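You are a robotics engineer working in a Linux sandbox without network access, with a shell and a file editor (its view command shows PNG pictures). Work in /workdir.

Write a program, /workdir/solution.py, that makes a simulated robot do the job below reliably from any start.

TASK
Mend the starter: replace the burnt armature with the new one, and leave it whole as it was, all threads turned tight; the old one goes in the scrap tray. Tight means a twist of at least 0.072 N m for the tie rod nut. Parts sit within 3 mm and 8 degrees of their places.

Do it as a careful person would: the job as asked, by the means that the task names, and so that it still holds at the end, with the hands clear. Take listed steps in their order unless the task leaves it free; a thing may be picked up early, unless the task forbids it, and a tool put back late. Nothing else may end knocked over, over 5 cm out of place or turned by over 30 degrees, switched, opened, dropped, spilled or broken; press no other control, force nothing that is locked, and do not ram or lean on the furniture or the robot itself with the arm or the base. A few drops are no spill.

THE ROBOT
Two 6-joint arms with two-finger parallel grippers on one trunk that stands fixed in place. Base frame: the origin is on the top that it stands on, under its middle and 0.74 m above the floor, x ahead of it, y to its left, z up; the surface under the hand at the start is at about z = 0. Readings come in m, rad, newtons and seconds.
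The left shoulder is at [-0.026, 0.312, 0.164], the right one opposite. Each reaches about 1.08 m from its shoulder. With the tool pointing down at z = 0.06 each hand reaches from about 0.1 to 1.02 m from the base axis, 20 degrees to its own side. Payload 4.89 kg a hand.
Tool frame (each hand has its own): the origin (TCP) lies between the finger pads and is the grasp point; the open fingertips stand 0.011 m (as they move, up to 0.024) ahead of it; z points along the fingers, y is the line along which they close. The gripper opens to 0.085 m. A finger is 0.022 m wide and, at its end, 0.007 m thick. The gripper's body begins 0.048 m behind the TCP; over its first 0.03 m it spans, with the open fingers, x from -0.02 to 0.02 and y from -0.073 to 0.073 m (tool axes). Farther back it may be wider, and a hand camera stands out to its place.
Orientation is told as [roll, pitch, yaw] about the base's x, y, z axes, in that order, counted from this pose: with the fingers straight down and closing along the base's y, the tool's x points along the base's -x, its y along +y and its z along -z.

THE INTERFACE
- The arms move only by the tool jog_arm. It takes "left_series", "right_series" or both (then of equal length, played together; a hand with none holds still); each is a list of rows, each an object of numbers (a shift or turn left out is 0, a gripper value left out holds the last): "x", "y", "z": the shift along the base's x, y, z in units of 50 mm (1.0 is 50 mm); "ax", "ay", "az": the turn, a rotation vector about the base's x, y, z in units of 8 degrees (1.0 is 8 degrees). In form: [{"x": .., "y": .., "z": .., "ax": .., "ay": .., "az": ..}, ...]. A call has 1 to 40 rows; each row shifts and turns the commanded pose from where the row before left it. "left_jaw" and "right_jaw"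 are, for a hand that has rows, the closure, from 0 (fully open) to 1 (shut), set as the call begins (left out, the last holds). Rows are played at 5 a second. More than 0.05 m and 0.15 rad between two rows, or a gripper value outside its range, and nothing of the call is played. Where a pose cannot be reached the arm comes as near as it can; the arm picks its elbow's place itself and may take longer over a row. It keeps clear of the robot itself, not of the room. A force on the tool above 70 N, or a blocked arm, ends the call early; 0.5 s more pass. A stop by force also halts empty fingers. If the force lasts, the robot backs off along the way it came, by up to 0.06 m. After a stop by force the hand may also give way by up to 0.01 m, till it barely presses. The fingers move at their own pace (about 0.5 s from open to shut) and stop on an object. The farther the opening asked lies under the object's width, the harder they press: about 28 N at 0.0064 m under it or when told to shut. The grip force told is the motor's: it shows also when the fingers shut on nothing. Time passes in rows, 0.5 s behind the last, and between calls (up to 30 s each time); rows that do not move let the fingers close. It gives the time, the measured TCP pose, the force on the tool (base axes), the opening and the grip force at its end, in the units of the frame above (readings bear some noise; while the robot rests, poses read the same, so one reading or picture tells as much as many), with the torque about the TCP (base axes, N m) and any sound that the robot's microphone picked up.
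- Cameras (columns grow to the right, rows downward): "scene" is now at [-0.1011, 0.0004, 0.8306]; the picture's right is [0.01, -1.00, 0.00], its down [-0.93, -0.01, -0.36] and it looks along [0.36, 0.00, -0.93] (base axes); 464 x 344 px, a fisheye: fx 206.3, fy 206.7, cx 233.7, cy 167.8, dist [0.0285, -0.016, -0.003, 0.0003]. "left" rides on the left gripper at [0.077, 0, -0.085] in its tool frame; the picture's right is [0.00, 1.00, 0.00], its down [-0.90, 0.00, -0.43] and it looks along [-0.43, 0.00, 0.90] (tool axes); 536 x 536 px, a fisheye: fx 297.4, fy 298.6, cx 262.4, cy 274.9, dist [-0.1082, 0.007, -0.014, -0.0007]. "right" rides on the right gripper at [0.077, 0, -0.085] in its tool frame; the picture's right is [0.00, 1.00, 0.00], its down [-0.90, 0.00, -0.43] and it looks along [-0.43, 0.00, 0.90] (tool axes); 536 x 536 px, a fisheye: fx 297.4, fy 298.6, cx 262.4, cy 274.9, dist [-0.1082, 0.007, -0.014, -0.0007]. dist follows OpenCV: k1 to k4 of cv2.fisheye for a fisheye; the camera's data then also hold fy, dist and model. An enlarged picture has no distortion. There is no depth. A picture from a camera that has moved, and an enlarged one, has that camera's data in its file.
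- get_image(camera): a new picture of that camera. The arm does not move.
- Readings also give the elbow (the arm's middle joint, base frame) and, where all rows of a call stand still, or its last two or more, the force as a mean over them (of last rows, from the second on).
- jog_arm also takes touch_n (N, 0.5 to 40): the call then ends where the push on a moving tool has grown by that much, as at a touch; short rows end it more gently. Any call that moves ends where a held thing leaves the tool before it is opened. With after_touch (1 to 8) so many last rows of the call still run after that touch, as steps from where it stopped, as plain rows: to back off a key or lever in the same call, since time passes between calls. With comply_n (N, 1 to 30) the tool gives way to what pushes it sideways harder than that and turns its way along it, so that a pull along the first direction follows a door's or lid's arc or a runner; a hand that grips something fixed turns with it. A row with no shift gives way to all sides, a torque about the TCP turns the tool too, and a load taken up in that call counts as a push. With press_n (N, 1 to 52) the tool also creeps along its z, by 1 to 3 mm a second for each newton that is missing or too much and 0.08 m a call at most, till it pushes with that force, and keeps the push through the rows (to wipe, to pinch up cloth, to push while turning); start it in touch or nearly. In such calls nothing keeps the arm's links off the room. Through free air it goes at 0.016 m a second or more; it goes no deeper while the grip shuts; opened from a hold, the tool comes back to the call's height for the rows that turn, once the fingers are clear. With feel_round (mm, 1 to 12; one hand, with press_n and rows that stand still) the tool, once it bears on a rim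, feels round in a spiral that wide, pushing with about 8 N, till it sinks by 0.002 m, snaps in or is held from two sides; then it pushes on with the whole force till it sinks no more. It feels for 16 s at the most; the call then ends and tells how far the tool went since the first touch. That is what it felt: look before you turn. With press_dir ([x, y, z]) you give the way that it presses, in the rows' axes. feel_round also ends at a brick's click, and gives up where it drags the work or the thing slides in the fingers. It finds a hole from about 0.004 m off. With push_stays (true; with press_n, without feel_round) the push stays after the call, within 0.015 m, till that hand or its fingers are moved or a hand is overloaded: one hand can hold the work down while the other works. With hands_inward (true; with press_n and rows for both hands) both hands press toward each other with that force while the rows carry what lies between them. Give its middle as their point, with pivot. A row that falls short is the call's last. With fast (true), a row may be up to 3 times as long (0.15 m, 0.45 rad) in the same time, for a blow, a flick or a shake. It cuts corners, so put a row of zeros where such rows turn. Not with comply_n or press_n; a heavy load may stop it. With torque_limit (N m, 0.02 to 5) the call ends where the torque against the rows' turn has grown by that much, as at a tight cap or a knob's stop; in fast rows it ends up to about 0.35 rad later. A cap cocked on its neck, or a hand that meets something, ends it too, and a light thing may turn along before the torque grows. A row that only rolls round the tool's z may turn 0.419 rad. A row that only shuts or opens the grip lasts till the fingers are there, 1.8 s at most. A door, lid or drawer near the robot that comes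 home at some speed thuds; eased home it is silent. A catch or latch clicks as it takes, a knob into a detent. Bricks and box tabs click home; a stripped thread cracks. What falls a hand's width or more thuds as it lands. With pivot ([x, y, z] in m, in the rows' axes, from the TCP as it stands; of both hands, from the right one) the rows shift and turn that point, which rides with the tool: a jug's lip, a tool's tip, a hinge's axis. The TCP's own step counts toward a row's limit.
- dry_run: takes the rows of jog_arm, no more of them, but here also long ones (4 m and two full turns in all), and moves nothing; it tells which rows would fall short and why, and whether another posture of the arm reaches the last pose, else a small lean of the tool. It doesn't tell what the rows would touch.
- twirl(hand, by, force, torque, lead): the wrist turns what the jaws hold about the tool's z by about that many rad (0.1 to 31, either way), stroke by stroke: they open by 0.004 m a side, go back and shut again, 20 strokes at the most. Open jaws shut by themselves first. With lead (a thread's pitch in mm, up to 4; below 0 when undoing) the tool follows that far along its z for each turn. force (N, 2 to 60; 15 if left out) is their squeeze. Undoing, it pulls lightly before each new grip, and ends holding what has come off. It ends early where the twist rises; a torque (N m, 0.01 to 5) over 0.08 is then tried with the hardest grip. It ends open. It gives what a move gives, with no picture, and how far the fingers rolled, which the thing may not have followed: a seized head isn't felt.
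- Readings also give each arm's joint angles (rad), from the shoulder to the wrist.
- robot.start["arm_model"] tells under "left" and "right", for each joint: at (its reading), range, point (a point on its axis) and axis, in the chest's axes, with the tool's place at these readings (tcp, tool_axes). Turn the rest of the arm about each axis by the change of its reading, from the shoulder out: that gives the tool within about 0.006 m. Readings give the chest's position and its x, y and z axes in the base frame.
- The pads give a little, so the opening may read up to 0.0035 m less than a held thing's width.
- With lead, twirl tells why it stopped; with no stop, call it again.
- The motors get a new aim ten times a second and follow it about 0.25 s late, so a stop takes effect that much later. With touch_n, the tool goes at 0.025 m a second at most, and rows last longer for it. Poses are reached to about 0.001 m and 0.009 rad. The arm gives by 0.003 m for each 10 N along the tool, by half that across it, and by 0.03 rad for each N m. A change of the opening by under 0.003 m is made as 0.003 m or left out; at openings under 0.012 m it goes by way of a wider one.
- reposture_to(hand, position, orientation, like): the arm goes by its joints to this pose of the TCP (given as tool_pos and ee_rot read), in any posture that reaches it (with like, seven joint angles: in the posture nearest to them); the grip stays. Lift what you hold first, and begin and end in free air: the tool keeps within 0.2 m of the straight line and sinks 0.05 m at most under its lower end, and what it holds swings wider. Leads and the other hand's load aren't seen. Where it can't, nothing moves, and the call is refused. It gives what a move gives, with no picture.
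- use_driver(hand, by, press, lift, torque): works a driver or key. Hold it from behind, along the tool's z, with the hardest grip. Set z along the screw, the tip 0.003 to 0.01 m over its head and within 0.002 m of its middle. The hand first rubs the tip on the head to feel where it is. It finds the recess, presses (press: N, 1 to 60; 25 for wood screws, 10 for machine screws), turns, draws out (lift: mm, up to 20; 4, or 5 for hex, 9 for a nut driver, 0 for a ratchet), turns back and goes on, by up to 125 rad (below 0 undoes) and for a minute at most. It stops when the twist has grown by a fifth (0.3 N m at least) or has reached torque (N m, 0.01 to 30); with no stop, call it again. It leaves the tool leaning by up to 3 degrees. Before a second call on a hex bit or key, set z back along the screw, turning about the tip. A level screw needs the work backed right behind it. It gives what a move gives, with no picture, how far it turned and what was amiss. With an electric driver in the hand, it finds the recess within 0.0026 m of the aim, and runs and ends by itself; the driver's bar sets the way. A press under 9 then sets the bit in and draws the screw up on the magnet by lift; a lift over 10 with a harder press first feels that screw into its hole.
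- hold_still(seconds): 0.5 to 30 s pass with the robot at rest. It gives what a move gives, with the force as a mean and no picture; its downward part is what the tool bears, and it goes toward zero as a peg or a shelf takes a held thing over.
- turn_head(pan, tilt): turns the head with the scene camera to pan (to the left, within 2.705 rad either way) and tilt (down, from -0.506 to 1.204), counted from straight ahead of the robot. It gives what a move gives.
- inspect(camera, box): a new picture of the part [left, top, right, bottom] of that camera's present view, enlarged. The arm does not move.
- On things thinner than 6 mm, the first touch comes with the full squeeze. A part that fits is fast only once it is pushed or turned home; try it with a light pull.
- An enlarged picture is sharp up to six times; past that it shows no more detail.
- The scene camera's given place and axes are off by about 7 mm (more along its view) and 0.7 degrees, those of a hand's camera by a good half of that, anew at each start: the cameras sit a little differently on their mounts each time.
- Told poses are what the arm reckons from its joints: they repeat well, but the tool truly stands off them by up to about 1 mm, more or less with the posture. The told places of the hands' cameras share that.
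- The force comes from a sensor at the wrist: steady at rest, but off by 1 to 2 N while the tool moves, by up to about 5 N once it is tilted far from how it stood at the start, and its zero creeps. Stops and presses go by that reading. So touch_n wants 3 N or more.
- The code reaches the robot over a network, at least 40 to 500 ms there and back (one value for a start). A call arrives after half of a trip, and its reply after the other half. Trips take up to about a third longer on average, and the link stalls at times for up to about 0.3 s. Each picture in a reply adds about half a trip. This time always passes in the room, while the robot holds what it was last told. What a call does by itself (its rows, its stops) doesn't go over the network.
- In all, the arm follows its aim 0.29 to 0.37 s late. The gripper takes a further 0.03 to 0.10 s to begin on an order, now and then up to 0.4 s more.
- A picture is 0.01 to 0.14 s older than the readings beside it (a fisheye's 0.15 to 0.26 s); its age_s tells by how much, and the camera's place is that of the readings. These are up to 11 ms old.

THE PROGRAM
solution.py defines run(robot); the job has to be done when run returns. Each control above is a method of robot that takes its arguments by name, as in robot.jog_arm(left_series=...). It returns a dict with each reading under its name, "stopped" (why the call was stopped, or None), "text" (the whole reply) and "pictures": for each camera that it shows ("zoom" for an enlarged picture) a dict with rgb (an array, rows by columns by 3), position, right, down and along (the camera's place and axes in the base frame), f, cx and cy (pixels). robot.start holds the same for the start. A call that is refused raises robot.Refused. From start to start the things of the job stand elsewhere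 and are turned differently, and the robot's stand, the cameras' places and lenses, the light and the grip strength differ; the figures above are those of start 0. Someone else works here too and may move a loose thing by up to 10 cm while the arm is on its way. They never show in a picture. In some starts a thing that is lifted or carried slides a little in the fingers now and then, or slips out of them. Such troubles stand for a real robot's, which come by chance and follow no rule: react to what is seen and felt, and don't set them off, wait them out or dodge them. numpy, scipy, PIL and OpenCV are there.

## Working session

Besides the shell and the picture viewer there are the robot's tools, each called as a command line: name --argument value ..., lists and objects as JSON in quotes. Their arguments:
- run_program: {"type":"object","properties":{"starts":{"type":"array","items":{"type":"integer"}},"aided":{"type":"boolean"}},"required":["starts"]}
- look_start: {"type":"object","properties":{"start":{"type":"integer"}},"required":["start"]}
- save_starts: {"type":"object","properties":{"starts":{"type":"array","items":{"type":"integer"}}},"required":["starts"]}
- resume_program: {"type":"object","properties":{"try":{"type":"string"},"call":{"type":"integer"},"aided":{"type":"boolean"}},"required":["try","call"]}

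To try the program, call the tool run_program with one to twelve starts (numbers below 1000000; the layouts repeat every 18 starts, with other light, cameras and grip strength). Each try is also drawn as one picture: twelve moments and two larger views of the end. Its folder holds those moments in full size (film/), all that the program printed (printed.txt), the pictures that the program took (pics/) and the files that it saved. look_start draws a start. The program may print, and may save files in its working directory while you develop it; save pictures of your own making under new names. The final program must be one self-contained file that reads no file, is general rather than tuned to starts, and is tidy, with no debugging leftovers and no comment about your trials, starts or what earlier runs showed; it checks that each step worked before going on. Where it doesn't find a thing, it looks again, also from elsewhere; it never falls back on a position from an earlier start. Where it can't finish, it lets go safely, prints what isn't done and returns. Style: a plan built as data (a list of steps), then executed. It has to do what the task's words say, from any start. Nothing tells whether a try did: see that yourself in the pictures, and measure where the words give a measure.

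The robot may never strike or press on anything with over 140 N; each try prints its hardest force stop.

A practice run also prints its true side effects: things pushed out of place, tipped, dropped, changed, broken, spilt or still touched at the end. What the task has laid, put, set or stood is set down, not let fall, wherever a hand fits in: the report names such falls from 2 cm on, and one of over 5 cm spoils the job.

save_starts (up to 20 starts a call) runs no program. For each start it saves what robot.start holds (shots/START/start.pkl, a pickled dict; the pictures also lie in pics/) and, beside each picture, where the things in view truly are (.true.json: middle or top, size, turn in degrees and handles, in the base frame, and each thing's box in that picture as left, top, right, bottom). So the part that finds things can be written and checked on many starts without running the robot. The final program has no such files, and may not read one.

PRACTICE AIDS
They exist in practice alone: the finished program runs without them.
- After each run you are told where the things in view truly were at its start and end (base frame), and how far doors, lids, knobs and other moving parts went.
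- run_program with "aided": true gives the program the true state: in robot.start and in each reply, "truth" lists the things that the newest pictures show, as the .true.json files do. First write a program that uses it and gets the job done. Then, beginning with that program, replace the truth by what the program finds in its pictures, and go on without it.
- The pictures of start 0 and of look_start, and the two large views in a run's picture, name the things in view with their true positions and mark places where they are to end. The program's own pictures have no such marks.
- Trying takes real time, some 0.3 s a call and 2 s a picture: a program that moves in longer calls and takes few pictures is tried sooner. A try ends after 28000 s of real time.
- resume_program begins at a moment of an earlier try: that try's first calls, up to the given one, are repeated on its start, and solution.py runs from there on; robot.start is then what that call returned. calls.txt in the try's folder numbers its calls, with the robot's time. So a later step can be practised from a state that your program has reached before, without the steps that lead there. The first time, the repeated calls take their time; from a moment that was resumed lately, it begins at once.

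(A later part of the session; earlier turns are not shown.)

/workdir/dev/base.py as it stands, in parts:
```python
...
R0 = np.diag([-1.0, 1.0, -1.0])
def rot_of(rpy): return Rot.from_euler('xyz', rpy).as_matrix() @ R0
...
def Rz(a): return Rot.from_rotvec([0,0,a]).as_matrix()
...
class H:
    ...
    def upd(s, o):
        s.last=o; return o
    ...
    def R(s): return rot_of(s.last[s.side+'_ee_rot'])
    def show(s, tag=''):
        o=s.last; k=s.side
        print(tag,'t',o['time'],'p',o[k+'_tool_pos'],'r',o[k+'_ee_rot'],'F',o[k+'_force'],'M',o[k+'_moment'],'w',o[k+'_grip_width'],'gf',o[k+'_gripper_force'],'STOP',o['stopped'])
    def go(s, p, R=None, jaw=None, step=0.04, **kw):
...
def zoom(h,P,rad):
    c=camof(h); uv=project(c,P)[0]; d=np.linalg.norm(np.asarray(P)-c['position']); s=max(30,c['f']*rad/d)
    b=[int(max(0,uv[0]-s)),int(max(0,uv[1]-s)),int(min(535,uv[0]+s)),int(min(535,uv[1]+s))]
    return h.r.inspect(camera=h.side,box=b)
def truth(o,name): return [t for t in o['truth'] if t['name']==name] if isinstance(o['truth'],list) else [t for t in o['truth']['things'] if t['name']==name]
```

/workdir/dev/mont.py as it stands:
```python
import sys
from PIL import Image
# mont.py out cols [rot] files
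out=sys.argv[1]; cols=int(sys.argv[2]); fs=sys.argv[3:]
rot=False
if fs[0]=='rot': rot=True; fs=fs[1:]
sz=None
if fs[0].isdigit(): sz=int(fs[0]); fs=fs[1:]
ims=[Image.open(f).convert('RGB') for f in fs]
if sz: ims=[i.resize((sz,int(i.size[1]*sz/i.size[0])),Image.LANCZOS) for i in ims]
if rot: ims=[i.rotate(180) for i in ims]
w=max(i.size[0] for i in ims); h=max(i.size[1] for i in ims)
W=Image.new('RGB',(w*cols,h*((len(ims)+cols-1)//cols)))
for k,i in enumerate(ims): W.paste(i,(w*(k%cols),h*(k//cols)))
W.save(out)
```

View /tmp/m.png

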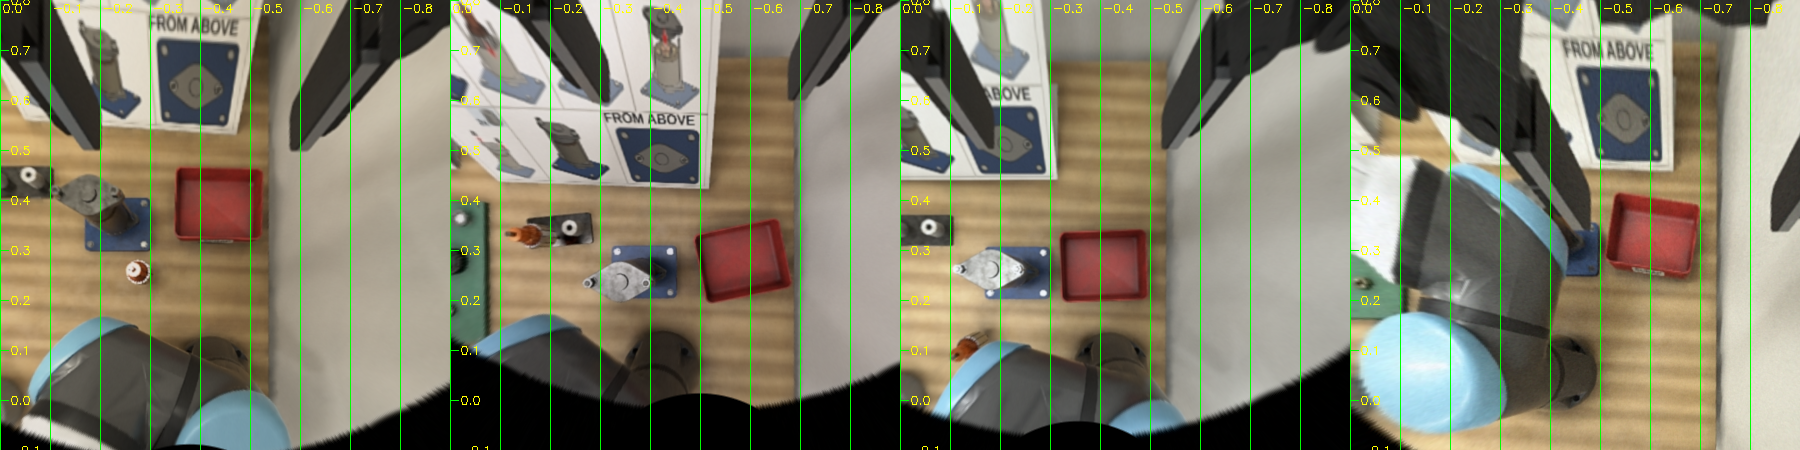

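```bash
cd /workdir && cat > dev/kin.py <<'EOF'
import sys; sys.path.insert(0,'/workdir/dev')
from base import *
def ik(side,p,R,flip=False):
    """mirror left to right; returns dict of points"""
    p=np.array(p,float); m=1 if side=='right' else -1
    M=np.diag([1,m,1.]); p=M@p; z=M@R[:,2]; xcam=M@R[:,0]; yy=M@R[:,1]
    B=np.array([0.06,-0.42,0.164])
    w3=p-0.242*0-0.242*z   # wrist 2/3 crossing
    d=w3-B; r=np.hypot(d[0],d[1])
    if r<0.136: return None
    q0=np.arctan2(d[1],d[0])-np.arcsin(0.134/r)
    u=np.array([np.cos(q0),np.sin(q0),0]); n=np.array([-np.sin(q0),np.cos(q0),0])
    a=np.cross(n,z); a/=np.linalg.norm(a)
    a=-a if not flip else a   # direction from w2 to w3
    w2=w3-0.1*a
    rho=(w2-B)@u; h=w2[2]-B[2]; D=np.hypot(rho,h)
    if D>0.8169 or D<0.118: return None
    e=np.arctan2(h,rho)+np.arccos((0.425**2+D*D-0.392**2)/(2*0.425*D))
    E=B+0.425*(np.cos(e)*u+np.sin(e)*np.array([0,0,1]))
    w1=w2-0.127*n
    caps=dict(sh=(B+0.038*n,B+0.158*n,0.06),up=(B+0.138*n,E+0.138*n,0.05),el=(E+0.0*n,E+0.147*n,0.06),fo=(E+0.007*n,w1,0.04),w1=(w1-0.02*n,w2,0.042),w2=(w2-0.01*a,w3+0.01*a,0.042),w3=(w3-0.02*z,p-0.08*z,0.042),cam=(p-0.1*z+0.04*xcam,p-0.1*z+0.08*xcam,0.025),gr=(p-0.05*z-0.05*yy,p-0.05*z+0.05*yy,0.022))
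    return dict(q0=q0,q1=np.pi/2-e,D=D,caps={k:(M@a_,M@b_,r_) for k,(a_,b_,r_) in caps.items()},elbow=M@(E+0.007*n))
def segd(a,b,c,d):
    t=np.linspace(0,1,25)[:,None]; P=a+t*(b-a); v=d-c
    s=np.clip((P-c)@v/max(v@v,1e-9),0,1)[:,None]
    return np.linalg.norm(P-c-s*v,axis=1).min()
if __name__=='__main__':
    k=ik('right',[0.2881,-0.3774,0.3323],R0); print(k['q0'],k['q1'],k['elbow'])
    k=ik('left',[0.3889, -0.0158, 0.3839],R0); print(k['q0'],k['q1'],k['elbow'])
    k=ik('right',[0.3052, -0.2516, 0.2502],rot_of([-0.007, -0.555, -0.024])); print(k['q0'],k['q1'],k['elbow'],k['caps'])
    for s in range(18):
        T={}
        for c in ['scene','left','right']:
            for t in json.load(open(f'shots/{s}/pics/000_{c}.true.json'))['things']: T[t['name']]=t
        S=np.array(T['end cover']['centre']) if 'end cover' in T else np.array([0.305,-0.435,0]); S[2]=0
        A=np.array(T['new armature']['centre']);A[2]=0
        tr=np.array(T['scrap tray']['centre']) if 'scrap tray' in T else S+[0.03,-0.18,0]; tr[2]=0
        obs={'S':(S,S+[0,0,0.10],0.035),'S2':(S+[0,-0.039,0.13],S+[0,0.039,0.13],0.012),'S3':(S+[-0.02,0,0.122],S+[0.02,0,0.122],0.012),'A':(A,A+[0,0,0.1],0.015)}
        print('--',s,S[:2],A[:2])
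        for nm,p in [('nutL',S+[0,0.039,0.153]),('nutR',S+[0,-0.039,0.153]),('ctr',S+[0,0,0.11]),('hi',S+[0,0,0.24]),('tray',tr+[0,0,0.11]),('arm',A+[0,0,0.11])]:
            row=f'{nm:5s}'
            for side,flip in [('right',False),('right',True),('left',False)]:
                k=ik(side,p,R0,flip)
                if k is None: row+=' |'+'unreach'.ljust(36); continue
                C=k['caps']
                wall=min(min(a[1],b[1])-r-(S[1]-0.31) for a,b,r in C.values())
                ob=min((segd(C[c][0],C[c][1],o[0],o[1])-C[c][2]-o[2],c+on) for c in ['sh','up','fo','w1','w2'] for on,o in obs.items())
                sf=min(segd(*C[c][:2],*C[e][:2])-C[c][2]-C[e][2] for c in ['sh','up'] for e in ['cam','gr','w3'])
                row+=f" |q0{k['q0']:5.2f} w{wall*1000:4.0f} o{ob[0]*1000:4.0f}{ob[1]:5s} s{sf*1000:4.0f}    "
            print(row)
EOF
python3 dev/kin.py
```

```text
-0.43100168692515783 -0.7501735993312382 [-0.20032765 -0.29258791  0.47491747]
0.6763291187347831 0.0923653628563792 [0.08618919 0.39000456 0.58718837]
0.2791707951326947 -0.8337755824567159 [-0.24444653 -0.49998973  0.44963606] {'sh': (array([ 0.04952877, -0.3834712 ,  0.164     ]), array([ 0.01646173, -0.26811709,  0.164     ]), 0.06), 'up': (array([ 0.02197291, -0.28734277,  0.164     ]), array([-0.28054471, -0.37406149,  0.44963606]), 0.05), 'el': (array([-0.24251761, -0.50671872,  0.44963606]), array([-0.28302474, -0.36540994,  0.44963606]), 0.06), 'fo': (array([-0.24444653, -0.49998973,  0.44963606]), array([ 0.12993731, -0.39267007,  0.40510255]), 0.04), 'w1': (array([ 0.13544848, -0.41189576,  0.40510255]), array([ 0.09494136, -0.27058697,  0.40510255]), 0.042), 'w2': (array([ 0.08665948, -0.27296103,  0.40002572]), array([ 0.18604211, -0.24447233,  0.4609477 ]), 0.042), 'w3': (array([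 0.16722801, -0.24645352,  0.47286846]), array([ 0.26307115, -0.25002856,  0.31819037]), 0.042), 'cam': (array([ 0.21855271, -0.24881987,  0.31411023]), array([ 0.18456648, -0.24800404,  0.2930325 ]), 0.025), 'gr': (array([ 0.27748524, -0.3005978 ,  0.29299144]), array([ 0.2802537 , -0.2006379 ,  0.29239652]), 0.022)}
-- 0 [ 0.355 -0.235] [ 0.255 -0.289]
nutL  |q0 0.28 w  37 o 158shA   s 198     |q0 0.28 w  92 o 158shA   s 166     |q0 0.93 w 277 o 211w2S2  s 389    
nutR  |q0 0.04 w  59 o 135shA   s 153     |q0 0.04 w  67 o 135shA   s 132     |q0 0.99 w 199 o 211w2S2  s 393    
ctr   |q0 0.17 w  49 o 148shA   s 162     |q0 0.17 w  81 o 148shA   s 150     |q0 0.96 w 238 o 168w2S2  s 387    
hi    |q0 0.17 w  38 o 148shA   s 215     |q0 0.17 w  72 o 148shA   s 148     |q0 0.96 w 238 o 298w2S2  s 398    
tray  |q0-0.45 w -14 o  67shA   s 143     |q0-0.45 w-101 o  67shA   s 140     |unreach                             
arm   |q0-0.02 w  69 o 128shA   s  37     |q0-0.02 w  65 o 128shA   s  37     |q0 1.12 w 184 o 176w1S2  s 388    
-- 1 [ 0.305 -0.285] [ 0.468 -0.044]
nutL  |q0 0.16 w  85 o 175shS3  s 125     |q0 0.16 w 119 o 175shS3  s 109     |q0 1.03 w 277 o 211w2S2  s 391    
nutR  |q0-0.16 w 100 o 133shS3  s  87     |q0-0.16 w  68 o 133shS3  s  76     |q0 1.08 w 199 o 211w2S2  s 395    
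ctr   |q0 0.00 w 114 o 157shS3  s  87     |q0 0.00 w 115 o 157shS3  s  87     |q0 1.06 w 238 o 168w2S2  s 389    
hi    |q0 0.00 w 114 o 157shS3  s 157     |q0 0.00 w 115 o 157shS3  s 103     |q0 1.06 w 238 o 298w2S2  s 399    
tray  |q0-0.60 w  21 o  70shS3  s 134     |q0-0.60 w -92 o  70shS3  s 134     |unreach                             
arm   |q0 0.50 w 148 o 194shS   s 365     |q0 0.50 w 148 o 194shS   s 200     |q0 0.63 w 479 o 195w2A   s 380    
-- 2 [ 0.355 -0.235] [ 0.477 -0.193]
nutL  |q0 0.28 w  37 o 211w2S2  s 198     |q0 0.28 w  92 o 211w2S2  s 166     |q0 0.93 w 277 o 211w2S2  s 389    
nutR  |q0 0.04 w  59 o 211w2S2  s 153     |q0 0.04 w  67 o 211w2S2  s 132     |q0 0.99 w 199 o 211w2S2  s 393    
ctr   |q0 0.17 w  49 o 168w2S2  s 162     |q0 0.17 w  81 o 168w2S2  s 150     |q0 0.96 w 238 o 168w2S2  s 387    
hi    |q0 0.17 w  38 o 233shS3  s 215     |q0 0.17 w  72 o 233shS3  s 148     |q0 0.96 w 238 o 298w2S2  s 398    
tray  |q0-0.35 w  -7 o 155shS3  s 170     |q0-0.35 w -77 o 155shS3  s 159     |q0 1.02 w  66 o 167foS2  s 388    
arm   |q0 0.21 w  74 o 168w2S2  s 295     |q0 0.21 w 102 o 195w2S2  s 203     |q0 0.79 w 280 o 185w2S2  s 389    
-- 3 [ 0.305 -0.235] [ 0.246 -0.083]
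nutL  |q0 0.33 w  17 o 203shS   s 160     |q0 0.33 w  84 o 203shS   s 139     |q0 0.99 w 277 o 211w2S2  s 388    
nutR  |q0 0.05 w  55 o 166shS3  s 109     |q0 0.05 w  66 o 166shS3  s  95     |q0 1.05 w 199 o 211w2S2  s 392    
ctr   |q0 0.20 w  35 o 168w2S2  s 118     |q0 0.20 w  77 o 168w2S2  s 115     |q0 1.02 w 238 o 168w2S2  s 386    
hi    |q0 0.20 w  24 o 188shS3  s 180     |q0 0.20 w  65 o 188shS3  s 123     |q0 1.02 w 238 o 298w2S2  s 397    
tray  |q0-0.44 w  -6 o  96shS3  s 128     |q0-0.44 w -92 o  96shS3  s 128     |q0 1.07 w  54 o 174w2S2  s 396    
arm   |q0 0.71 w  30 o 171w1S2  s 220     |q0 0.71 w  94 o 195w2A   s 185     |q0 0.96 w 390 o 195w2A   s 365    
-- 4 [ 0.255 -0.385] [ 0.323 -0.213]
nutL  |q0-0.34 w 201 o  87shS3  s  38     |q0-0.34 w 135 o  87shS3  s  30     |q0 1.15 w 277 o 211w2S2  s 396    
nutR  |q0-0.78 w 194 o  27shS2  s  32     |q0-0.78 w  54 o  27shS2  s  32     |q0 1.19 w 199 o 211w2S2  s 400    
ctr   |q0-0.57 w 197 o  58shS2  s   6     |q0-0.57 w  90 o  58shS2  s   6     |q0 1.17 w 238 o 168w2S2  s 396    
hi    |q0-0.57 w 197 o  58shS2  s  92     |q0-0.57 w  90 o  58shS2  s  64     |q0 1.17 w 238 o 298w2S2  s 394    
tray  |q0-1.14 w  50 o -11shS3  s 103     |q0-1.14 w -72 o -11shS3  s 103     |unreach                             
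arm   |q0 0.25 w 185 o 117shS3  s 149     |q0 0.25 w 237 o 117shS3  s 140     |q0 0.98 w 410 o 195w2A   s 385    
-- 5 [ 0.355 -0.385] [ 0.464 -0.311]
nutL  |q0-0.21 w 184 o 193shS3  s 129     |q0-0.21 w 142 o 193shS3  s 114     |q0 1.04 w 277 o 211w2S2  s 398    
nutR  |q0-0.49 w 146 o 158shS   s 127     |q0-0.49 w  52 o 158shS   s 117     |unreach                             
ctr   |q0-0.35 w 164 o 168w2S2  s 110     |q0-0.35 w  96 o 168w2S2  s 110     |q0 1.06 w 238 o 168w2S2  s 398    
hi    |q0-0.35 w 164 o 178shS   s 174     |q0-0.35 w  96 o 178shS   s 123     |q0 1.06 w 238 o 298w2S2  s 368    
tray  |q0-0.90 w  53 o  97shS3  s 167     |q0-0.90 w -87 o  97shS3  s 161     |unreach                             
arm   |q0-0.06 w 202 o 168w1S2  s 235     |q0-0.06 w 189 o 192w2S2  s 195     |q0 0.90 w 312 o 193w2S2  s 396    
-- 6 [ 0.355 -0.235] [ 0.276 -0.114]
nutL  |q0 0.28 w  37 o 211w2S2  s 198     |q0 0.28 w  92 o 211w2S2  s 166     |q0 0.93 w 277 o 211w2S2  s 389    
nutR  |q0 0.04 w  59 o 200shA   s 153     |q0 0.04 w  67 o 200shA   s 132     |q0 0.99 w 199 o 211w2S2  s 393    
ctr   |q0 0.17 w  49 o 168w2S2  s 162     |q0 0.17 w  81 o 168w2S2  s 150     |q0 0.96 w 238 o 168w2S2  s 387    
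hi    |q0 0.17 w  38 o 217shA   s 215     |q0 0.17 w  72 o 217shA   s 148     |q0 0.96 w 238 o 298w2S2  s 398    
tray  |q0-0.39 w  -2 o 150shS3  s 138     |q0-0.39 w -78 o 150shS3  s 134     |q0 1.05 w  66 o 170w1S2  s 400    
arm   |q0 0.59 w  28 o 183w1S2  s 203     |q0 0.59 w  97 o 182w1S2  s 182     |q0 0.95 w 359 o 191w2S2  s 375    
-- 7 [ 0.255 -0.235] [ 0.141 -0.236]
nutL  |q0 0.39 w -10 o  83shA   s 126     |q0 0.39 w  74 o  83shA   s 113     |q0 1.06 w 277 o 211w2S2  s 387    
nutR  |q0 0.06 w  48 o  39shA   s  67     |q0 0.06 w  63 o  39shA   s  56     |q0 1.11 w 199 o 211w2S2  s 391    
ctr   |q0 0.24 w  14 o  63shA   s  77     |q0 0.24 w  70 o  63shA   s  77     |q0 1.08 w 238 o 168w2S2  s 385    
hi    |q0 0.24 w   4 o  63shA   s 150     |q0 0.24 w  54 o  63shA   s  99     |q0 1.08 w 238 o 298w2S2  s 397    
tray  |q0-0.54 w  32 o   5shA   s  33     |q0-0.54 w -72 o   5shA   s  33     |q0 1.15 w  76 o 169w1S2  s 397    
arm   |q0 0.43 w -74 o  88shA   s   5     |q0 0.43 w  38 o  88shA   s   5     |q0 1.24 w 237 o 189w1S2  s 383    
-- 8 [ 0.355 -0.285] [ 0.335 -0.145]
nutL  |q0 0.13 w  97 o 211w2S2  s 167     |q0 0.13 w 124 o 211w2S2  s 143     |q0 0.97 w 277 o 211w2S2  s 392    
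nutR  |q0-0.13 w  96 o 187shS3  s 134     |q0-0.13 w  70 o 187shS3  s 117     |q0 1.03 w 199 o 211w2S2  s 397    
ctr   |q0 0.00 w 115 o 168w2S2  s 135     |q0 0.00 w 115 o 168w2S2  s 128     |q0 1.00 w 238 o 168w2S2  s 391    
hi    |q0 0.00 w 114 o 207shS3  s 193     |q0 0.00 w 115 o 207shS3  s 133     |q0 1.00 w 238 o 298w2S2  s 400    
tray  |q0-0.63 w  10 o 115shS3  s 145     |q0-0.63 w-108 o 115shS3  s 145     |unreach                             
arm   |q0 0.43 w  94 o 173w1S2  s 211     |q0 0.43 w 149 o 190w2S2  s 187     |q0 0.90 w 378 o 187w2S2  s 381    
-- 9 [ 0.305 -0.285] [ 0.423 -0.25 ]
nutL  |q0 0.16 w  85 o 175shS3  s 125     |q0 0.16 w 119 o 175shS3  s 109     |q0 1.03 w 277 o 211w2S2  s 391    
nutR  |q0-0.16 w 100 o 133shS3  s  87     |q0-0.16 w  68 o 133shS3  s  76     |q0 1.08 w 199 o 211w2S2  s 395    
ctr   |q0 0.00 w 114 o 157shS3  s  87     |q0 0.00 w 115 o 157shS3  s  87     |q0 1.06 w 238 o 168w2S2  s 389    
hi    |q0 0.00 w 114 o 157shS3  s 157     |q0 0.00 w 115 o 157shS3  s 103     |q0 1.06 w 238 o 298w2S2  s 399    
tray  |q0-0.66 w  34 o  63shS3  s 102     |q0-0.66 w -89 o  63shS3  s 102     |unreach                             
arm   |q0 0.10 w 112 o 168w2S2  s 217     |q0 0.10 w 129 o 169shS3  s 189     |q0 0.90 w 273 o 185w2S2  s 390    
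-- 10 [ 0.255 -0.385] [ 0.278 -0.266]
nutL  |q0-0.34 w 201 o  87shS3  s  38     |q0-0.34 w 135 o  87shS3  s  30     |q0 1.15 w 277 o 211w2S2  s 396    
nutR  |q0-0.78 w 194 o  27shS2  s  32     |q0-0.78 w  54 o  27shS2  s  32     |q0 1.19 w 199 o 211w2S2  s 400    
ctr   |q0-0.57 w 197 o  58shS2  s   6     |q0-0.57 w  90 o  58shS2  s   6     |q0 1.17 w 238 o 168w2S2  s 396    
hi    |q0-0.57 w 197 o  58shS2  s  92     |q0-0.57 w  90 o  58shS2  s  64     |q0 1.17 w 238 o 298w2S2  s 394    
tray  |q0-1.02 w  58 o  -2shS2  s 129     |q0-1.02 w -74 o  -2shS2  s 129     |unreach                             
arm   |q0 0.09 w 195 o 111shS3  s  73     |q0 0.09 w 217 o 111shS3  s  73     |q0 1.08 w 357 o 181w2S2  s 387    
-- 11 [ 0.255 -0.385] [ 0.173 -0.151]
nutL  |q0-0.34 w 201 o  74shA   s  38     |q0-0.34 w 135 o  74shA   s  30     |q0 1.15 w 277 o 211w2S2  s 396    
nutR  |q0-0.78 w 194 o  27shS2  s  32     |q0-0.78 w  54 o  27shS2  s  32     |q0 1.19 w 199 o 211w2S2  s 400    
ctr   |q0-0.57 w 197 o  58shS2  s   6     |q0-0.57 w  90 o  58shS2  s   6     |q0 1.17 w 238 o 168w2S2  s 396    
hi    |q0-0.57 w 197 o  58shS2  s  92     |q0-0.57 w  90 o  58shS2  s  64     |q0 1.17 w 238 o 298w2S2  s 394    
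tray  |q0-1.06 w  59 o  -5shS2  s 114     |q0-1.06 w -70 o  -5shS2  s 114     |unreach                             
arm   |q0 0.70 w 100 o 132shS3  s 120     |q0 0.70 w 244 o 132shS3  s 120     |q0 1.14 w 472 o 195w2A   s 376    
-- 12 [ 0.255 -0.235] [ 0.125 -0.169]
nutL  |q0 0.39 w -10 o 100shA   s 126     |q0 0.39 w  74 o 100shA   s 113     |q0 1.06 w 277 o 211w2S2  s 387    
nutR  |q0 0.06 w  48 o  60shA   s  67     |q0 0.06 w  63 o  60shA   s  56     |q0 1.11 w 199 o 211w2S2  s 391    
ctr   |q0 0.24 w  14 o  80shA   s  77     |q0 0.24 w  70 o  80shA   s  77     |q0 1.08 w 238 o 168w2S2  s 385    
hi    |q0 0.24 w   4 o  80shA   s 150     |q0 0.24 w  54 o  80shA   s  99     |q0 1.08 w 238 o 298w2S2  s 397    
tray  |q0-0.61 w  38 o  37shS3  s  19     |q0-0.61 w -77 o  37shS3  s  19     |q0 1.17 w  71 o 169w1S2  s 397    
arm   |q0 0.77 w -97 o 156shA   s  89     |q0 0.77 w  72 o 156shA   s  89     |q0 1.23 w 304 o 195w2A   s 378    
-- 13 [ 0.355 -0.235] [ 0.352 -0.102]
nutL  |q0 0.28 w  37 o 211w2S2  s 198     |q0 0.28 w  92 o 211w2S2  s 166     |q0 0.93 w 277 o 211w2S2  s 389    
nutR  |q0 0.04 w  59 o 211w2S2  s 153     |q0 0.04 w  67 o 211w2S2  s 132     |q0 0.99 w 199 o 211w2S2  s 393    
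ctr   |q0 0.17 w  49 o 168w2S2  s 162     |q0 0.17 w  81 o 168w2S2  s 150     |q0 0.96 w 238 o 168w2S2  s 387    
hi    |q0 0.17 w  38 o 233shS3  s 215     |q0 0.17 w  72 o 233shS3  s 148     |q0 0.96 w 238 o 298w2S2  s 398    
tray  |q0-0.37 w -20 o 153shS3  s 193     |q0-0.37 w -92 o 153shS3  s 177     |unreach                             
arm   |q0 0.51 w  64 o 169w1S2  s 259     |q0 0.51 w  98 o 185w2S2  s 198     |q0 0.83 w 371 o 184w2S2  s 379    
-- 14 [ 0.355 -0.235] [ 0.257 -0.211]
nutL  |q0 0.28 w  37 o 180shA   s 198     |q0 0.28 w  92 o 180shA   s 166     |q0 0.93 w 277 o 211w2S2  s 389    
nutR  |q0 0.04 w  59 o 144shA   s 153     |q0 0.04 w  67 o 144shA   s 132     |q0 0.99 w 199 o 211w2S2  s 393    
ctr   |q0 0.17 w  49 o 163shA   s 162     |q0 0.17 w  81 o 163shA   s 150     |q0 0.96 w 238 o 168w2S2  s 387    
hi    |q0 0.17 w  38 o 163shA   s 215     |q0 0.17 w  72 o 163shA   s 148     |q0 0.96 w 238 o 298w2S2  s 398    
tray  |q0-0.36 w  -4 o  92shA   s 156     |q0-0.36 w -74 o  92shA   s 149     |q0 1.03 w  69 o 171w1S2  s 397    
arm   |q0 0.33 w   5 o 185w2S2  s  99     |q0 0.33 w  78 o 168w1S2  s  99     |q0 1.06 w 262 o 187w2S2  s 383    
-- 15 [ 0.255 -0.385] [ 0.395 -0.418]
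nutL  |q0-0.34 w 201 o  87shS3  s  38     |q0-0.34 w 135 o  87shS3  s  30     |q0 1.15 w 277 o 211w2S2  s 396    
nutR  |q0-0.78 w 194 o  27shS2  s  32     |q0-0.78 w  54 o  27shS2  s  32     |q0 1.19 w 199 o 211w2S2  s 400    
ctr   |q0-0.57 w 197 o  58shS2  s   6     |q0-0.57 w  90 o  58shS2  s   6     |q0 1.17 w 238 o 168w2S2  s 396    
hi    |q0-0.57 w 197 o  58shS2  s  92     |q0-0.57 w  90 o  58shS2  s  64     |q0 1.17 w 238 o 298w2S2  s 394    
tray  |q0-1.00 w  68 o  -1shS2  s 121     |q0-1.00 w -65 o  -1shS2  s 121     |unreach                             
arm   |q0-0.41 w 139 o  81shS3  s 153     |q0-0.41 w  60 o  81shS3  s 147     |q0 1.04 w 205 o 185w2S2  s 384    
-- 16 [ 0.305 -0.435] [ 0.307 -0.309]
nutL  |q0-0.48 w 222 o 113shA   s  77     |q0-0.48 w 130 o 113shA   s  73     |q0 1.12 w 277 o 211w2S2  s 400    
nutR  |q0-0.78 w 195 o  75shA   s  94     |q0-0.78 w  54 o  75shA   s  94     |unreach                             
ctr   |q0-0.64 w 210 o  91shA   s  64     |q0-0.64 w  90 o  91shA   s  64     |q0 1.14 w 238 o 168w2S2  s 400    
hi    |q0-0.64 w 210 o  91shA   s 135     |q0-0.64 w  90 o  91shA   s 102     |unreach                             
tray  |q0-1.07 w  63 o  52shS2  s 165     |q0-1.07 w -66 o  52shS2  s 159     |unreach                             
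arm   |q0-0.10 w 257 o 159shS3  s  77     |q0-0.10 w 238 o 159shS3  s  77     |q0 1.07 w 364 o 181w2S2  s 391    
-- 17 [ 0.255 -0.235] [ 0.381 -0.259]
nutL  |q0 0.39 w -10 o 163shS   s 126     |q0 0.39 w  74 o 163shS   s 113     |q0 1.06 w 277 o 211w2S2  s 387    
nutR  |q0 0.06 w  48 o 119shS3  s  67     |q0 0.06 w  63 o 119shS3  s  56     |q0 1.11 w 199 o 211w2S2  s 391    
ctr   |q0 0.24 w  14 o 146shS3  s  77     |q0 0.24 w  70 o 146shS3  s  77     |q0 1.08 w 238 o 168w2S2  s 385    
hi    |q0 0.24 w   4 o 146shS3  s 150     |q0 0.24 w  54 o 146shS3  s  99     |q0 1.08 w 238 o 298w2S2  s 397    
tray  |q0-0.41 w   7 o  54shS3  s 107     |q0-0.41 w -73 o  54shS3  s 107     |q0 1.07 w  72 o 174w2S2  s 399    
arm   |q0 0.08 w  58 o 123shS3  s 173     |q0 0.08 w  74 o 123shS3  s 158     |q0 0.95 w 214 o 178w2S2  s 390    
```

```bash
cd /workdir && cat >> dev/base.py <<'EOF'
def jw(w): return float(np.clip(1-w/0.085,0,1))
def extra(o):
    known=('time','left_','right_','chest','head pan')
    return [l for l in o['text'].split('\n') if not l.startswith(known)]
EOF
cat dev/base.py > solution.py; cat >> solution.py <<'EOF'
def run(robot):
    r=H(robot,'right'); l=H(robot,'left')
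    C=np.array([0.355,-0.235,0])
    l.go([0.35,0.15,0.4],R0); r.last=l.last
    r.go([0.33,-0.33,0.65],R0); r.show()
    r.go([0.13,-0.12,0.70],Rz(0.9)@R0); r.show(); print(r.last['right_joint angles'],r.last['right_elbow'])
    robot.get_image(camera='scene')
    l.last=r.last
    R=Rz(-np.pi/2)@R0
    N=C+[0,0.039,0]
    l.go(N+[0,0,0.25],R,jaw=jw(0.024)); l.go(N+[0,0,0.17],R); l.go(N+[0,0,0.1545],R,touch_n=4); l.show(); print(l.last['left_joint angles'])
    zoom(l,N+[0,0,0.138],0.025)
    l.upd(robot.jog_arm(left_series=[{}]*4,left_jaw=1.0)); l.show(); print(extra(l.last))
    zoom(l,N+[0,0,0.138],0.025)
    for k in range(4):
        o=l.upd(robot.twirl(hand='left',by=-25,force=30,torque=1.0,lead=-1.0)); l.show('twirl'); print(extra(o)); 
        o=zoom(l,l.p+[0,0,-0.016],0.025); print(truth(o,'tie rod nut'))
        if l.last['left_gripper_force']>5: break
EOF
```

```text
(no output)
```

run_program --starts '[0]' --aided true

```text
start 0: the program ran to its end; ended at 194 s after 16 calls; force stops 0; side effects: sm nut is still touched; picture: runs/004_start0/film.png
truly, at the start (base frame, m): new armature middle [0.255, -0.289, 0.054], turned 7.0 degrees; brush plate middle [0.355, -0.235, 0.099], turned -90.0 degrees; end cover middle [0.355, -0.235, 0.118], turned -90.0 degrees; tie rod nut middle [0.355, -0.196, 0.134], turned -90.0 degrees; tie rod nut middle [0.355, -0.274, 0.134], turned -90.0 degrees; scrap top [0.384, -0.428, 0.004], turned -91.0 degrees; scrap tray middle [0.384, -0.428, 0.02], turned -91.0 degrees; starter case middle [0.355, -0.235, 0.071], turned -90.0 degrees; armature stand middle [0.44, -0.04, 0.015], turned -90.0 degrees; thrust collar middle [0.46, 0.115, 0.022], turned -90.0 degrees; black gear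 middle [0.377, 0.135, 0.019], turned -90.0 degrees; shaft nut middle [0.28, 0.145, 0.018], turned -90.0 degrees; thrust collar middle [0.46, 0.177, 0.022], turned -90.0 degrees; small splined gear middle [0.37, 0.23, 0.019], turned -90.0 degrees; starter motor leaflet middle [0.646, -0.264, 0.133], turned -94.0 degrees; bronze bush middle [0.455, 0.238, 0.02], turned -90.0 degrees
truly, at the end (base frame, m): new armature middle [0.255, -0.289, 0.054], turned 7.0 degrees; brush plate middle [0.355, -0.235, 0.099], turned -90.0 degrees; end cover middle [0.355, -0.235, 0.119], turned -90.0 degrees; tie rod nut middle [0.355, -0.195, 0.145], turned -80.0 degrees; tie rod nut middle [0.355, -0.274, 0.134], turned -90.0 degrees; scrap top [0.384, -0.428, 0.004], turned -91.0 degrees; starter case middle [0.355, -0.235, 0.071], turned -90.0 degrees; armature stand middle [0.44, -0.04, 0.015], turned -90.0 degrees; scrap tray middle [0.384, -0.428, 0.02], turned -91.0 degrees; starter motor leaflet middle [0.646, -0.264, 0.133], turned -94.0 degrees; thrust collar middle [0.46, 0.115, 0.022], turned -90.0 degrees; black gear middle [0.377, 0.135, 0.019], turned -90.0 degrees; shaft nut middle [0.28, 0.145, 0.018], turned -90.0 degrees; thrust collar middle [0.46, 0.177, 0.022], turned -90.0 degrees
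 t 4.6 p [0.3307, -0.3306, 0.6496] r [0.0, -0.002, 0.002] F [-0.3, 0.0, -0.4] M [0.04, -0.03, 0.0] w 0.0853 gf 0.2 STOP None
 t 7.3 p [0.129, -0.1205, 0.7002] r [-0.005, -0.002, 0.895] F [0.0, 0.0, -0.2] M [0.0, 0.02, 0.01] w 0.0853 gf 0.1 STOP None
[0.897, 0.017, 0.0, 0.431, 0.449, 1.576, 0.002] [0.0591, -0.41, 0.589]
 t 13.8 p [0.3548, -0.1963, 0.1543] r [-0.005, 0.0, -1.564] F [0.3, -0.3, 0.2] M [0.04, 0.02, 0.02] w 0.0243 gf 0.0 STOP None
[0.927, 0.501, 0.0, 1.435, 1.932, 1.567, -0.637]
 t 16.1 p [0.3554, -0.1964, 0.1546] r [-0.002, 0.0, -1.564] F [3.3, 0.4, 0.5] M [0.01, -0.01, 0.01] w 0.0119 gf 27.5 STOP None
["left joints allow a turn about the tool's z of: [2.269, -3.665]"]
twirl t 84.7 p [0.3551, -0.1958, 0.1568] r [-0.006, 0.007, 1.751] F [0.6, -0.1, 0.1] M [-0.01, 0.08, -0.01] w 0.0192 gf 0.0 STOP None
['fingers rolled: -15.882', 'strokes: 6']
[{'name': 'tie rod nut', 'centre': [0.355, -0.196, 0.136], 'size': [0.015, 0.015, 0.012], 'yaw': 100.0, 'tilt': 0, 'foot_top_z': [0.13, 0.142]}, {'name': 'tie rod nut', 'centre': [0.355, -0.274, 0.134], 'size': [0.015, 0.015, 0.012], 'yaw': -90.0, 'tilt': 0, 'foot_top_z': [0.128, 0.14]}]
twirl t 161.3 p [0.3548, -0.1952, 0.1592] r [-0.014, -0.002, 1.752] F [0.8, -0.3, -0.2] M [0.04, 0.09, -0.03] w 0.0192 gf 0.1 STOP None
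['fingers rolled: -15.708', 'strokes: 6']
[{'name': 'tie rod nut', 'centre': [0.355, -0.196, 0.139], 'size': [0.015, 0.015, 0.012], 'yaw': -80.0, 'tilt': 0, 'foot_top_z': [0.133, 0.145]}, {'name': 'tie rod nut', 'centre': [0.355, -0.274, 0.134], 'size': [0.015, 0.015, 0.012], 'yaw': -90.0, 'tilt': 0, 'foot_top_z': [0.128, 0.14]}]
twirl t 193.2 p [0.355, -0.196, 0.1652] r [-0.016, -0.005, 1.751] F [0.6, -0.5, -0.6] M [0.08, 0.09, -0.01] w 0.0119 gf 28.6 STOP it has come off its thread and is still held
['fingers rolled: -6.283', 'strokes: 3', 'stopped: it has come off its thread and is still held']
[{'name': 'tie rod nut', 'centre': [0.355, -0.195, 0.145], 'size': [0.015, 0.015, 0.012], 'yaw': -80.0, 'tilt': 0, 'foot_top_z': [0.139, 0.151]}, {'name': 'tie rod nut', 'centre': [0.355, -0.274, 0.134], 'size': [0.015, 0.015, 0.012], 'yaw': -90.0, 'tilt': 0, 'foot_top_z': [0.128, 0.14]}]
```

```bash
cd /workdir && P=runs/004_start0/pics; ls $P; cat runs/004_start0/calls.txt | tr '\n' ';'; python3 dev/mont.py /tmp/m.png 3 400 $P/*zoom.png $P/00[1-9]_scene.png
```

```text
000_left.json
000_left.png
000_right.json
000_right.png
000_scene.json
000_scene.png
005_scene.json
005_scene.png
010_zoom.json
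010_zoom.png
012_zoom.json
012_zoom.png
015_zoom.json
015_zoom.png
018_zoom.json
018_zoom.png
021_zoom.json
021_zoom.png
1 1.8 s jog_arm;2 4.6 s jog_arm;3 7.3 s jog_arm;4 7.5 s get_image;5 10.9 s jog_arm;6 12.3 s jog_arm;7 13.8 s jog_arm;8 14.1 s inspect;9 16.1 s jog_arm;10 16.4 s inspect;11 84.7 s twirl;12 84.9 s inspect;13 161.3 s twirl;14 161.6 s inspect;15 193.2 s twirl;16 193.4 s inspect;
```

View /tmp/m.png

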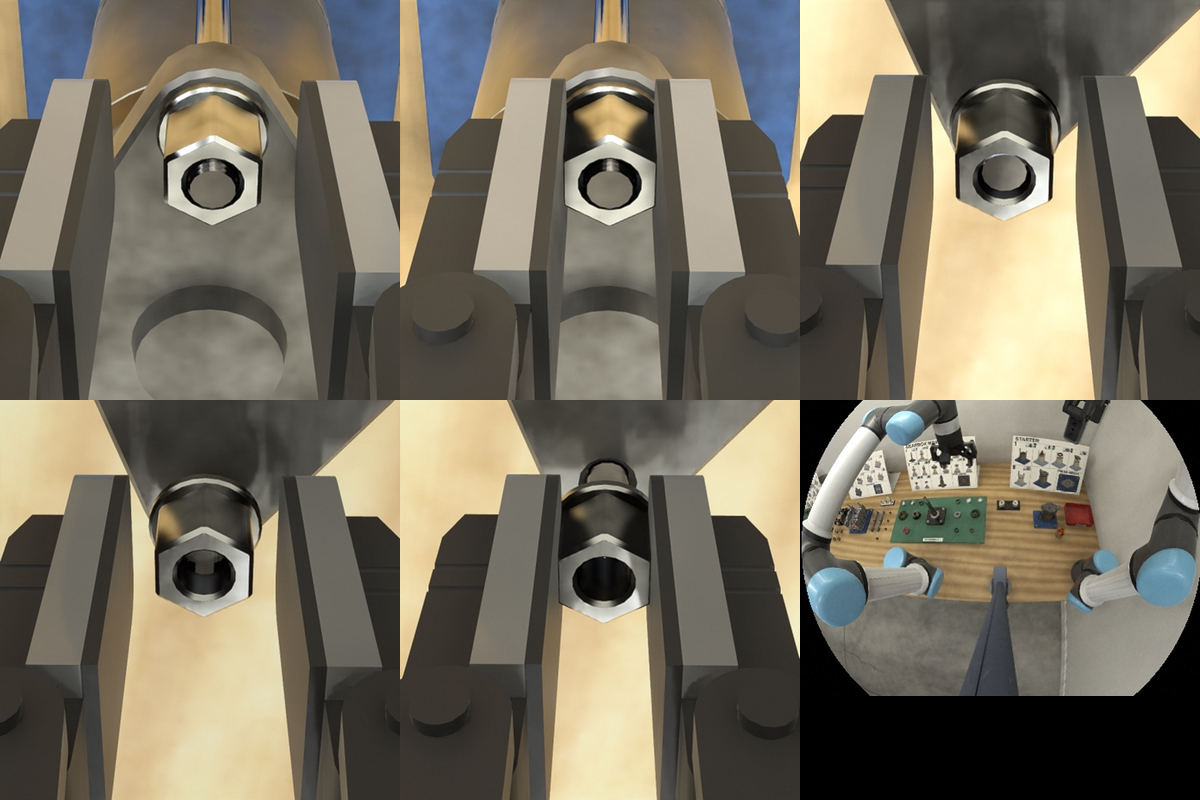

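```bash
cd /workdir && cat >> dev/base.py <<'EOF'
def grip(h,w,n=4):
    h.upd(h.r.jog_arm(**{h.side+'_series':[{}]*n,h.side+'_jaw':jw(w)})); h.show('grip')
def tr(h,*names):
    o=h.r.get_image(camera='scene')
    for n in names: print('   ',[(t['name'],t['centre'],t['yaw'],t['tilt'],t['foot_top_z']) for t in truth(o,n)])
def pt(o,*names):
    for n in names: print('   ',[(t['name'],t['centre'],t['yaw'],t['tilt'],t['foot_top_z']) for t in truth(o,n)])
EOF
cat dev/base.py > solution.py; cat >> solution.py <<'EOF'
def run(robot):
    r=H(robot,'right'); l=H(robot,'left')
    l.upd(robot.hold_still(seconds=0.5))
    C=np.array([0.355,-0.235,0])
    R=Rz(np.pi/2)@R0
    def park_nut(P):
        l.go(l.p+[0,0,0.03]); l.go([P[0],P[1],0.2],R); l.go([P[0],P[1],0.036],R); l.go([P[0],P[1],0.02],R,touch_n=4,step=0.002); l.show('down')
        pt(zoom(l,l.p+[0,0,-0.02],0.025),'tie rod nut')
        grip(l,0.026); l.go([P[0],P[1],0.07],R); pt(zoom(l,[P[0],P[1],0.006],0.025),'tie rod nut'); l.go([P[0],P[1],0.2],R)
    park_nut([0.33,-0.10])
    N=C+[0,-0.039,0]
    l.go(N+[0,0,0.2],R,jaw=jw(0.024)); l.go(N+[0,0,0.17],R); l.go(N+[0,0,0.1545],R,touch_n=4); l.show()
    for k in range(5):
        o=l.upd(robot.twirl(hand='left',by=-31,force=20,torque=1.0,lead=-1.0)); l.show('twirl'); print(extra(o)); 
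        if l.last['left_gripper_force']>5: break
    park_nut([0.28,-0.10])
    l.go(C+[0,0,0.2],R,jaw=0); zoom(l,C+[0,0,0.13],0.06)
    l.go(C+[0,0,0.133],R,touch_n=4); l.show()
    grip(l,0.0); zoom(l,C+[0,0,0.13],0.06)
    l.go(C+[0,0,0.143],R,step=0.002); l.show('lift')
    l.go(C+[0,0,0.18],R,step=0.005); l.show('lift')
    l.upd(robot.hold_still(seconds=1));l.show()
    pt(zoom(l,l.p+[0,0,-0.015],0.06),'end cover','brush plate')
EOF
```

```text
(no output)
```

resume_program --try "004_start0" --call 16 --aided true

```text
start 0: the program ran to its end; ended at 435 s after 34 calls; force stops 0; side effects: sm cover is still touched; picture: runs/005_start0/film.png
truly, at the start (base frame, m): new armature middle [0.255, -0.289, 0.054], turned 7.0 degrees; brush plate middle [0.355, -0.235, 0.099], turned -90.0 degrees; end cover middle [0.355, -0.235, 0.118], turned -90.0 degrees; tie rod nut middle [0.355, -0.196, 0.134], turned -90.0 degrees; tie rod nut middle [0.355, -0.274, 0.134], turned -90.0 degrees; scrap top [0.384, -0.428, 0.004], turned -91.0 degrees; scrap tray middle [0.384, -0.428, 0.02], turned -91.0 degrees; starter case middle [0.355, -0.235, 0.071], turned -90.0 degrees; armature stand middle [0.44, -0.04, 0.015], turned -90.0 degrees; thrust collar middle [0.46, 0.115, 0.022], turned -90.0 degrees; black gear middle [0.377, 0.135, 0.019], turned -90.0 degrees; shaft nut middle [0.28, 0.145, 0.018], turned -90.0 degrees; thrust collar middle [0.46, 0.177, 0.022], turned -90.0 degrees; small splined gear middle [0.37, 0.23, 0.019], turned -90.0 degrees; starter motor leaflet middle [0.646, -0.264, 0.133], turned -94.0 degrees; bronze bush middle [0.455, 0.238, 0.02], turned -90.0 degrees
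truly, at the end (base frame, m): new armature middle [0.255, -0.289, 0.054], turned 7.0 degrees; brush plate middle [0.355, -0.235, 0.099], turned -90.0 degrees; end cover middle [0.354, -0.234, 0.164], turned -90.0 degrees; tie rod nut middle [0.33, -0.099, 0.006], turned -90.0 degrees; tie rod nut middle [0.28, -0.1, 0.006], turned 90.0 degrees; burnt armature middle [0.355, -0.235, 0.067], turned -90.0 degrees; scrap top [0.384, -0.428, 0.004], turned -91.0 degrees; starter case middle [0.355, -0.235, 0.071], turned -90.0 degrees; scrap tray middle [0.384, -0.428, 0.02], turned -91.0 degrees; armature stand middle [0.44, -0.04, 0.015], turned -90.0 degrees; starter motor leaflet middle [0.646, -0.264, 0.133], turned -94.0 degrees; thrust collar middle [0.46, 0.115, 0.022], turned -90.0 degrees; black gear middle [0.377, 0.135, 0.019], turned -90.0 degrees; shaft nut middle [0.28, 0.145, 0.018], turned -90.0 degrees
134], -90.0, 0, [0.128, 0.14])]
grip t 203.9 p [0.33, -0.0999, 0.0261] r [0.0, 0.002, 1.571] F [0.3, -0.4, 0.0] M [0.05, 0.02, 0.0] w 0.0265 gf 0.0 STOP None
    [('tie rod nut', [0.33, -0.099, 0.006], -90.0, 0, [0.0, 0.012]), ('tie rod nut', [0.355, -0.274, 0.134], -90.0, 0, [0.128, 0.14])]
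 t 211.8 p [0.3554, -0.2741, 0.1547] r [-0.002, 0.003, 1.571] F [0.2, -0.6, 0.0] M [0.06, 0.02, 0.01] w 0.0232 gf 0.0 STOP None
twirl t 287.3 p [0.3552, -0.2739, 0.1575] r [0.005, 0.003, 1.566] F [0.2, 0.4, -0.7] M [-0.06, 0.05, -0.01] w 0.0192 gf 0.0 STOP None
['fingers rolled: -15.708', 'strokes: 6']
twirl t 362.4 p [0.3551, -0.2744, 0.1594] r [-0.002, 0.009, 1.564] F [0.4, -1.0, 0.0] M [0.13, 0.08, 0.0] w 0.0192 gf 0.1 STOP None
['fingers rolled: -15.708', 'strokes: 6']
twirl t 406.8 p [0.3552, -0.2741, 0.1651] r [-0.005, 0.001, 1.56] F [0.4, -0.8, -0.9] M [0.08, 0.06, -0.01] w 0.0119 gf 28.0 STOP it has come off its thread and is still held
['fingers rolled: -9.425', 'strokes: 4', 'stopped: it has come off its thread and is still held']
down t 414.0 p [0.2803, -0.1001, 0.0266] r [0.0, 0.0, 1.567] F [0.5, -0.7, -0.5] M [0.07, 0.09, 0.0] w 0.0119 gf 27.6 STOP stopped in row 8 (left hand): the force on the tool changed by as much as was asked; the commanded pose now lies on the row's line, as far along as the tool got
    [('tie rod nut', [0.33, -0.099, 0.006], -90.0, 0, [0.0, 0.012]), ('tie rod nut', [0.28, -0.1, 0.006], 90.0, 1, [0.0, 0.012])]
grip t 416.4 p [0.2803, -0.1, 0.0266] r [0.0, 0.0, 1.567] F [0.1, -0.3, -0.6] M [0.03, 0.05, 0.0] w 0.0265 gf 0.0 STOP None
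    [('tie rod nut', [0.33, -0.099, 0.006], -90.0, 0, [0.0, 0.012]), ('tie rod nut', [0.28, -0.1, 0.006], 90.0, 0, [0.0, 0.012])]
 t 425.5 p [0.3548, -0.2348, 0.1335] r [0.0, 0.0, 1.567] F [0.9, -0.6, -0.2] M [0.06, 0.12, 0.0] w 0.0853 gf 0.1 STOP None
grip t 427.6 p [0.3545, -0.2349, 0.1342] r [0.0, 0.002, 1.567] F [0.1, 0.2, 2.4] M [0.04, 0.06, -0.01] w 0.0581 gf 27.5 STOP None
lift t 429.9 p [0.3555, -0.2355, 0.1426] r [0.0, 0.002, 1.567] F [0.9, -0.5, -1.7] M [0.05, 0.12, -0.01] w 0.0581 gf 27.2 STOP None
lift t 432.4 p [0.3544, -0.2345, 0.1799] r [0.0, -0.006, 1.574] F [0.2, -0.4, -1.8] M [0.06, 0.04, -0.04] w 0.0581 gf 27.5 STOP None
 t 434.2 p [0.3545, -0.2345, 0.1797] r [0.0, -0.006, 1.574] F [-0.1, -0.1, -1.5] M [0.03, 0.0, -0.04] w 0.0581 gf 27.7 STOP None
    [('end cover', [0.354, -0.234, 0.164], -90.0, 0, [0.15, 0.178])]
    [('brush plate', [0.355, -0.235, 0.099], -90.0, 0, [0.093, 0.105])]
```

```bash
cd /workdir && P=runs/005_start0/pics; cat runs/005_start0/calls.txt | tr '\n' ';'; head -3 runs/005_start0/printed.txt; ls $P/*zoom.png; python3 dev/mont.py /tmp/m.png 4 400 $P/*zoom.png
```

```text
1 1.8 s jog_arm;2 4.6 s jog_arm;3 7.3 s jog_arm;4 7.5 s get_image;5 10.9 s jog_arm;6 12.3 s jog_arm;7 13.8 s jog_arm;8 14.1 s inspect;9 16.1 s jog_arm;10 16.4 s inspect;11 84.7 s twirl;12 84.9 s inspect;13 161.3 s twirl;14 161.6 s inspect;15 193.2 s twirl;16 193.4 s inspect;17 194.8 s hold_still;18 195.9 s jog_arm;19 197.4 s jog_arm;20 199.4 s jog_arm;21 201.6 s jog_arm;22 201.8 s inspect;23 203.9 s jog_arm;24 205.2 s jog_arm;25 205.4 s inspect;26 207.3 s jog_arm;27 209.2 s jog_arm;28 210.3 s jog_arm;29 211.8 s jog_arm;30 287.3 s twirl;31 362.4 s twirl;32 406.8 s twirl;33 407.9 s jog_arm;34 409.8 s jog_arm;35 411.7 s jog_arm;36 414.0 s jog_arm;37 414.3 s inspect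;38 416.4 s jog_arm;39 417.7 s jog_arm;40 417.9 s inspect;41 419.8 s jog_arm;42 421.5 s jog_arm;43 421.8 s inspect;44 425.5 s jog_arm;45 427.6 s jog_arm;46 427.9 s inspect;47 429.9 s jog_arm;48 432.4 s jog_arm;49 434.2 s hold_still;50 434.4 s inspect;down t 201.6 p [0.33, -0.1, 0.0261] r [0.0, 0.002, 1.571] F [0.3, -0.2, 0.4] M [0.02, 0.04, 0.0] w 0.0119 gf 27.9 STOP stopped in row 7 (left hand): the force on the tool changed by as much as was asked; the commanded pose now lies on the row's line, as far along as the tool got
    [('tie rod nut', [0.33, -0.099, 0.006], -90.0, 0, [0.0, 0.012]), ('tie rod nut', [0.355, -0.274, 0.134], -90.0, 0, [0.128, 0.14])]
grip t 203.9 p [0.33, -0.0999, 0.0261] r [0.0, 0.002, 1.571] F [0.3, -0.4, 0.0] M [0.05, 0.02, 0.0] w 0.0265 gf 0.0 STOP None
runs/005_start0/pics/022_zoom.png
runs/005_start0/pics/028_zoom.png
runs/005_start0/pics/032_zoom.png
runs/005_start0/pics/047_zoom.png
runs/005_start0/pics/050_zoom.png
runs/005_start0/pics/053_zoom.png
runs/005_start0/pics/056_zoom.png
runs/005_start0/pics/061_zoom.png
```

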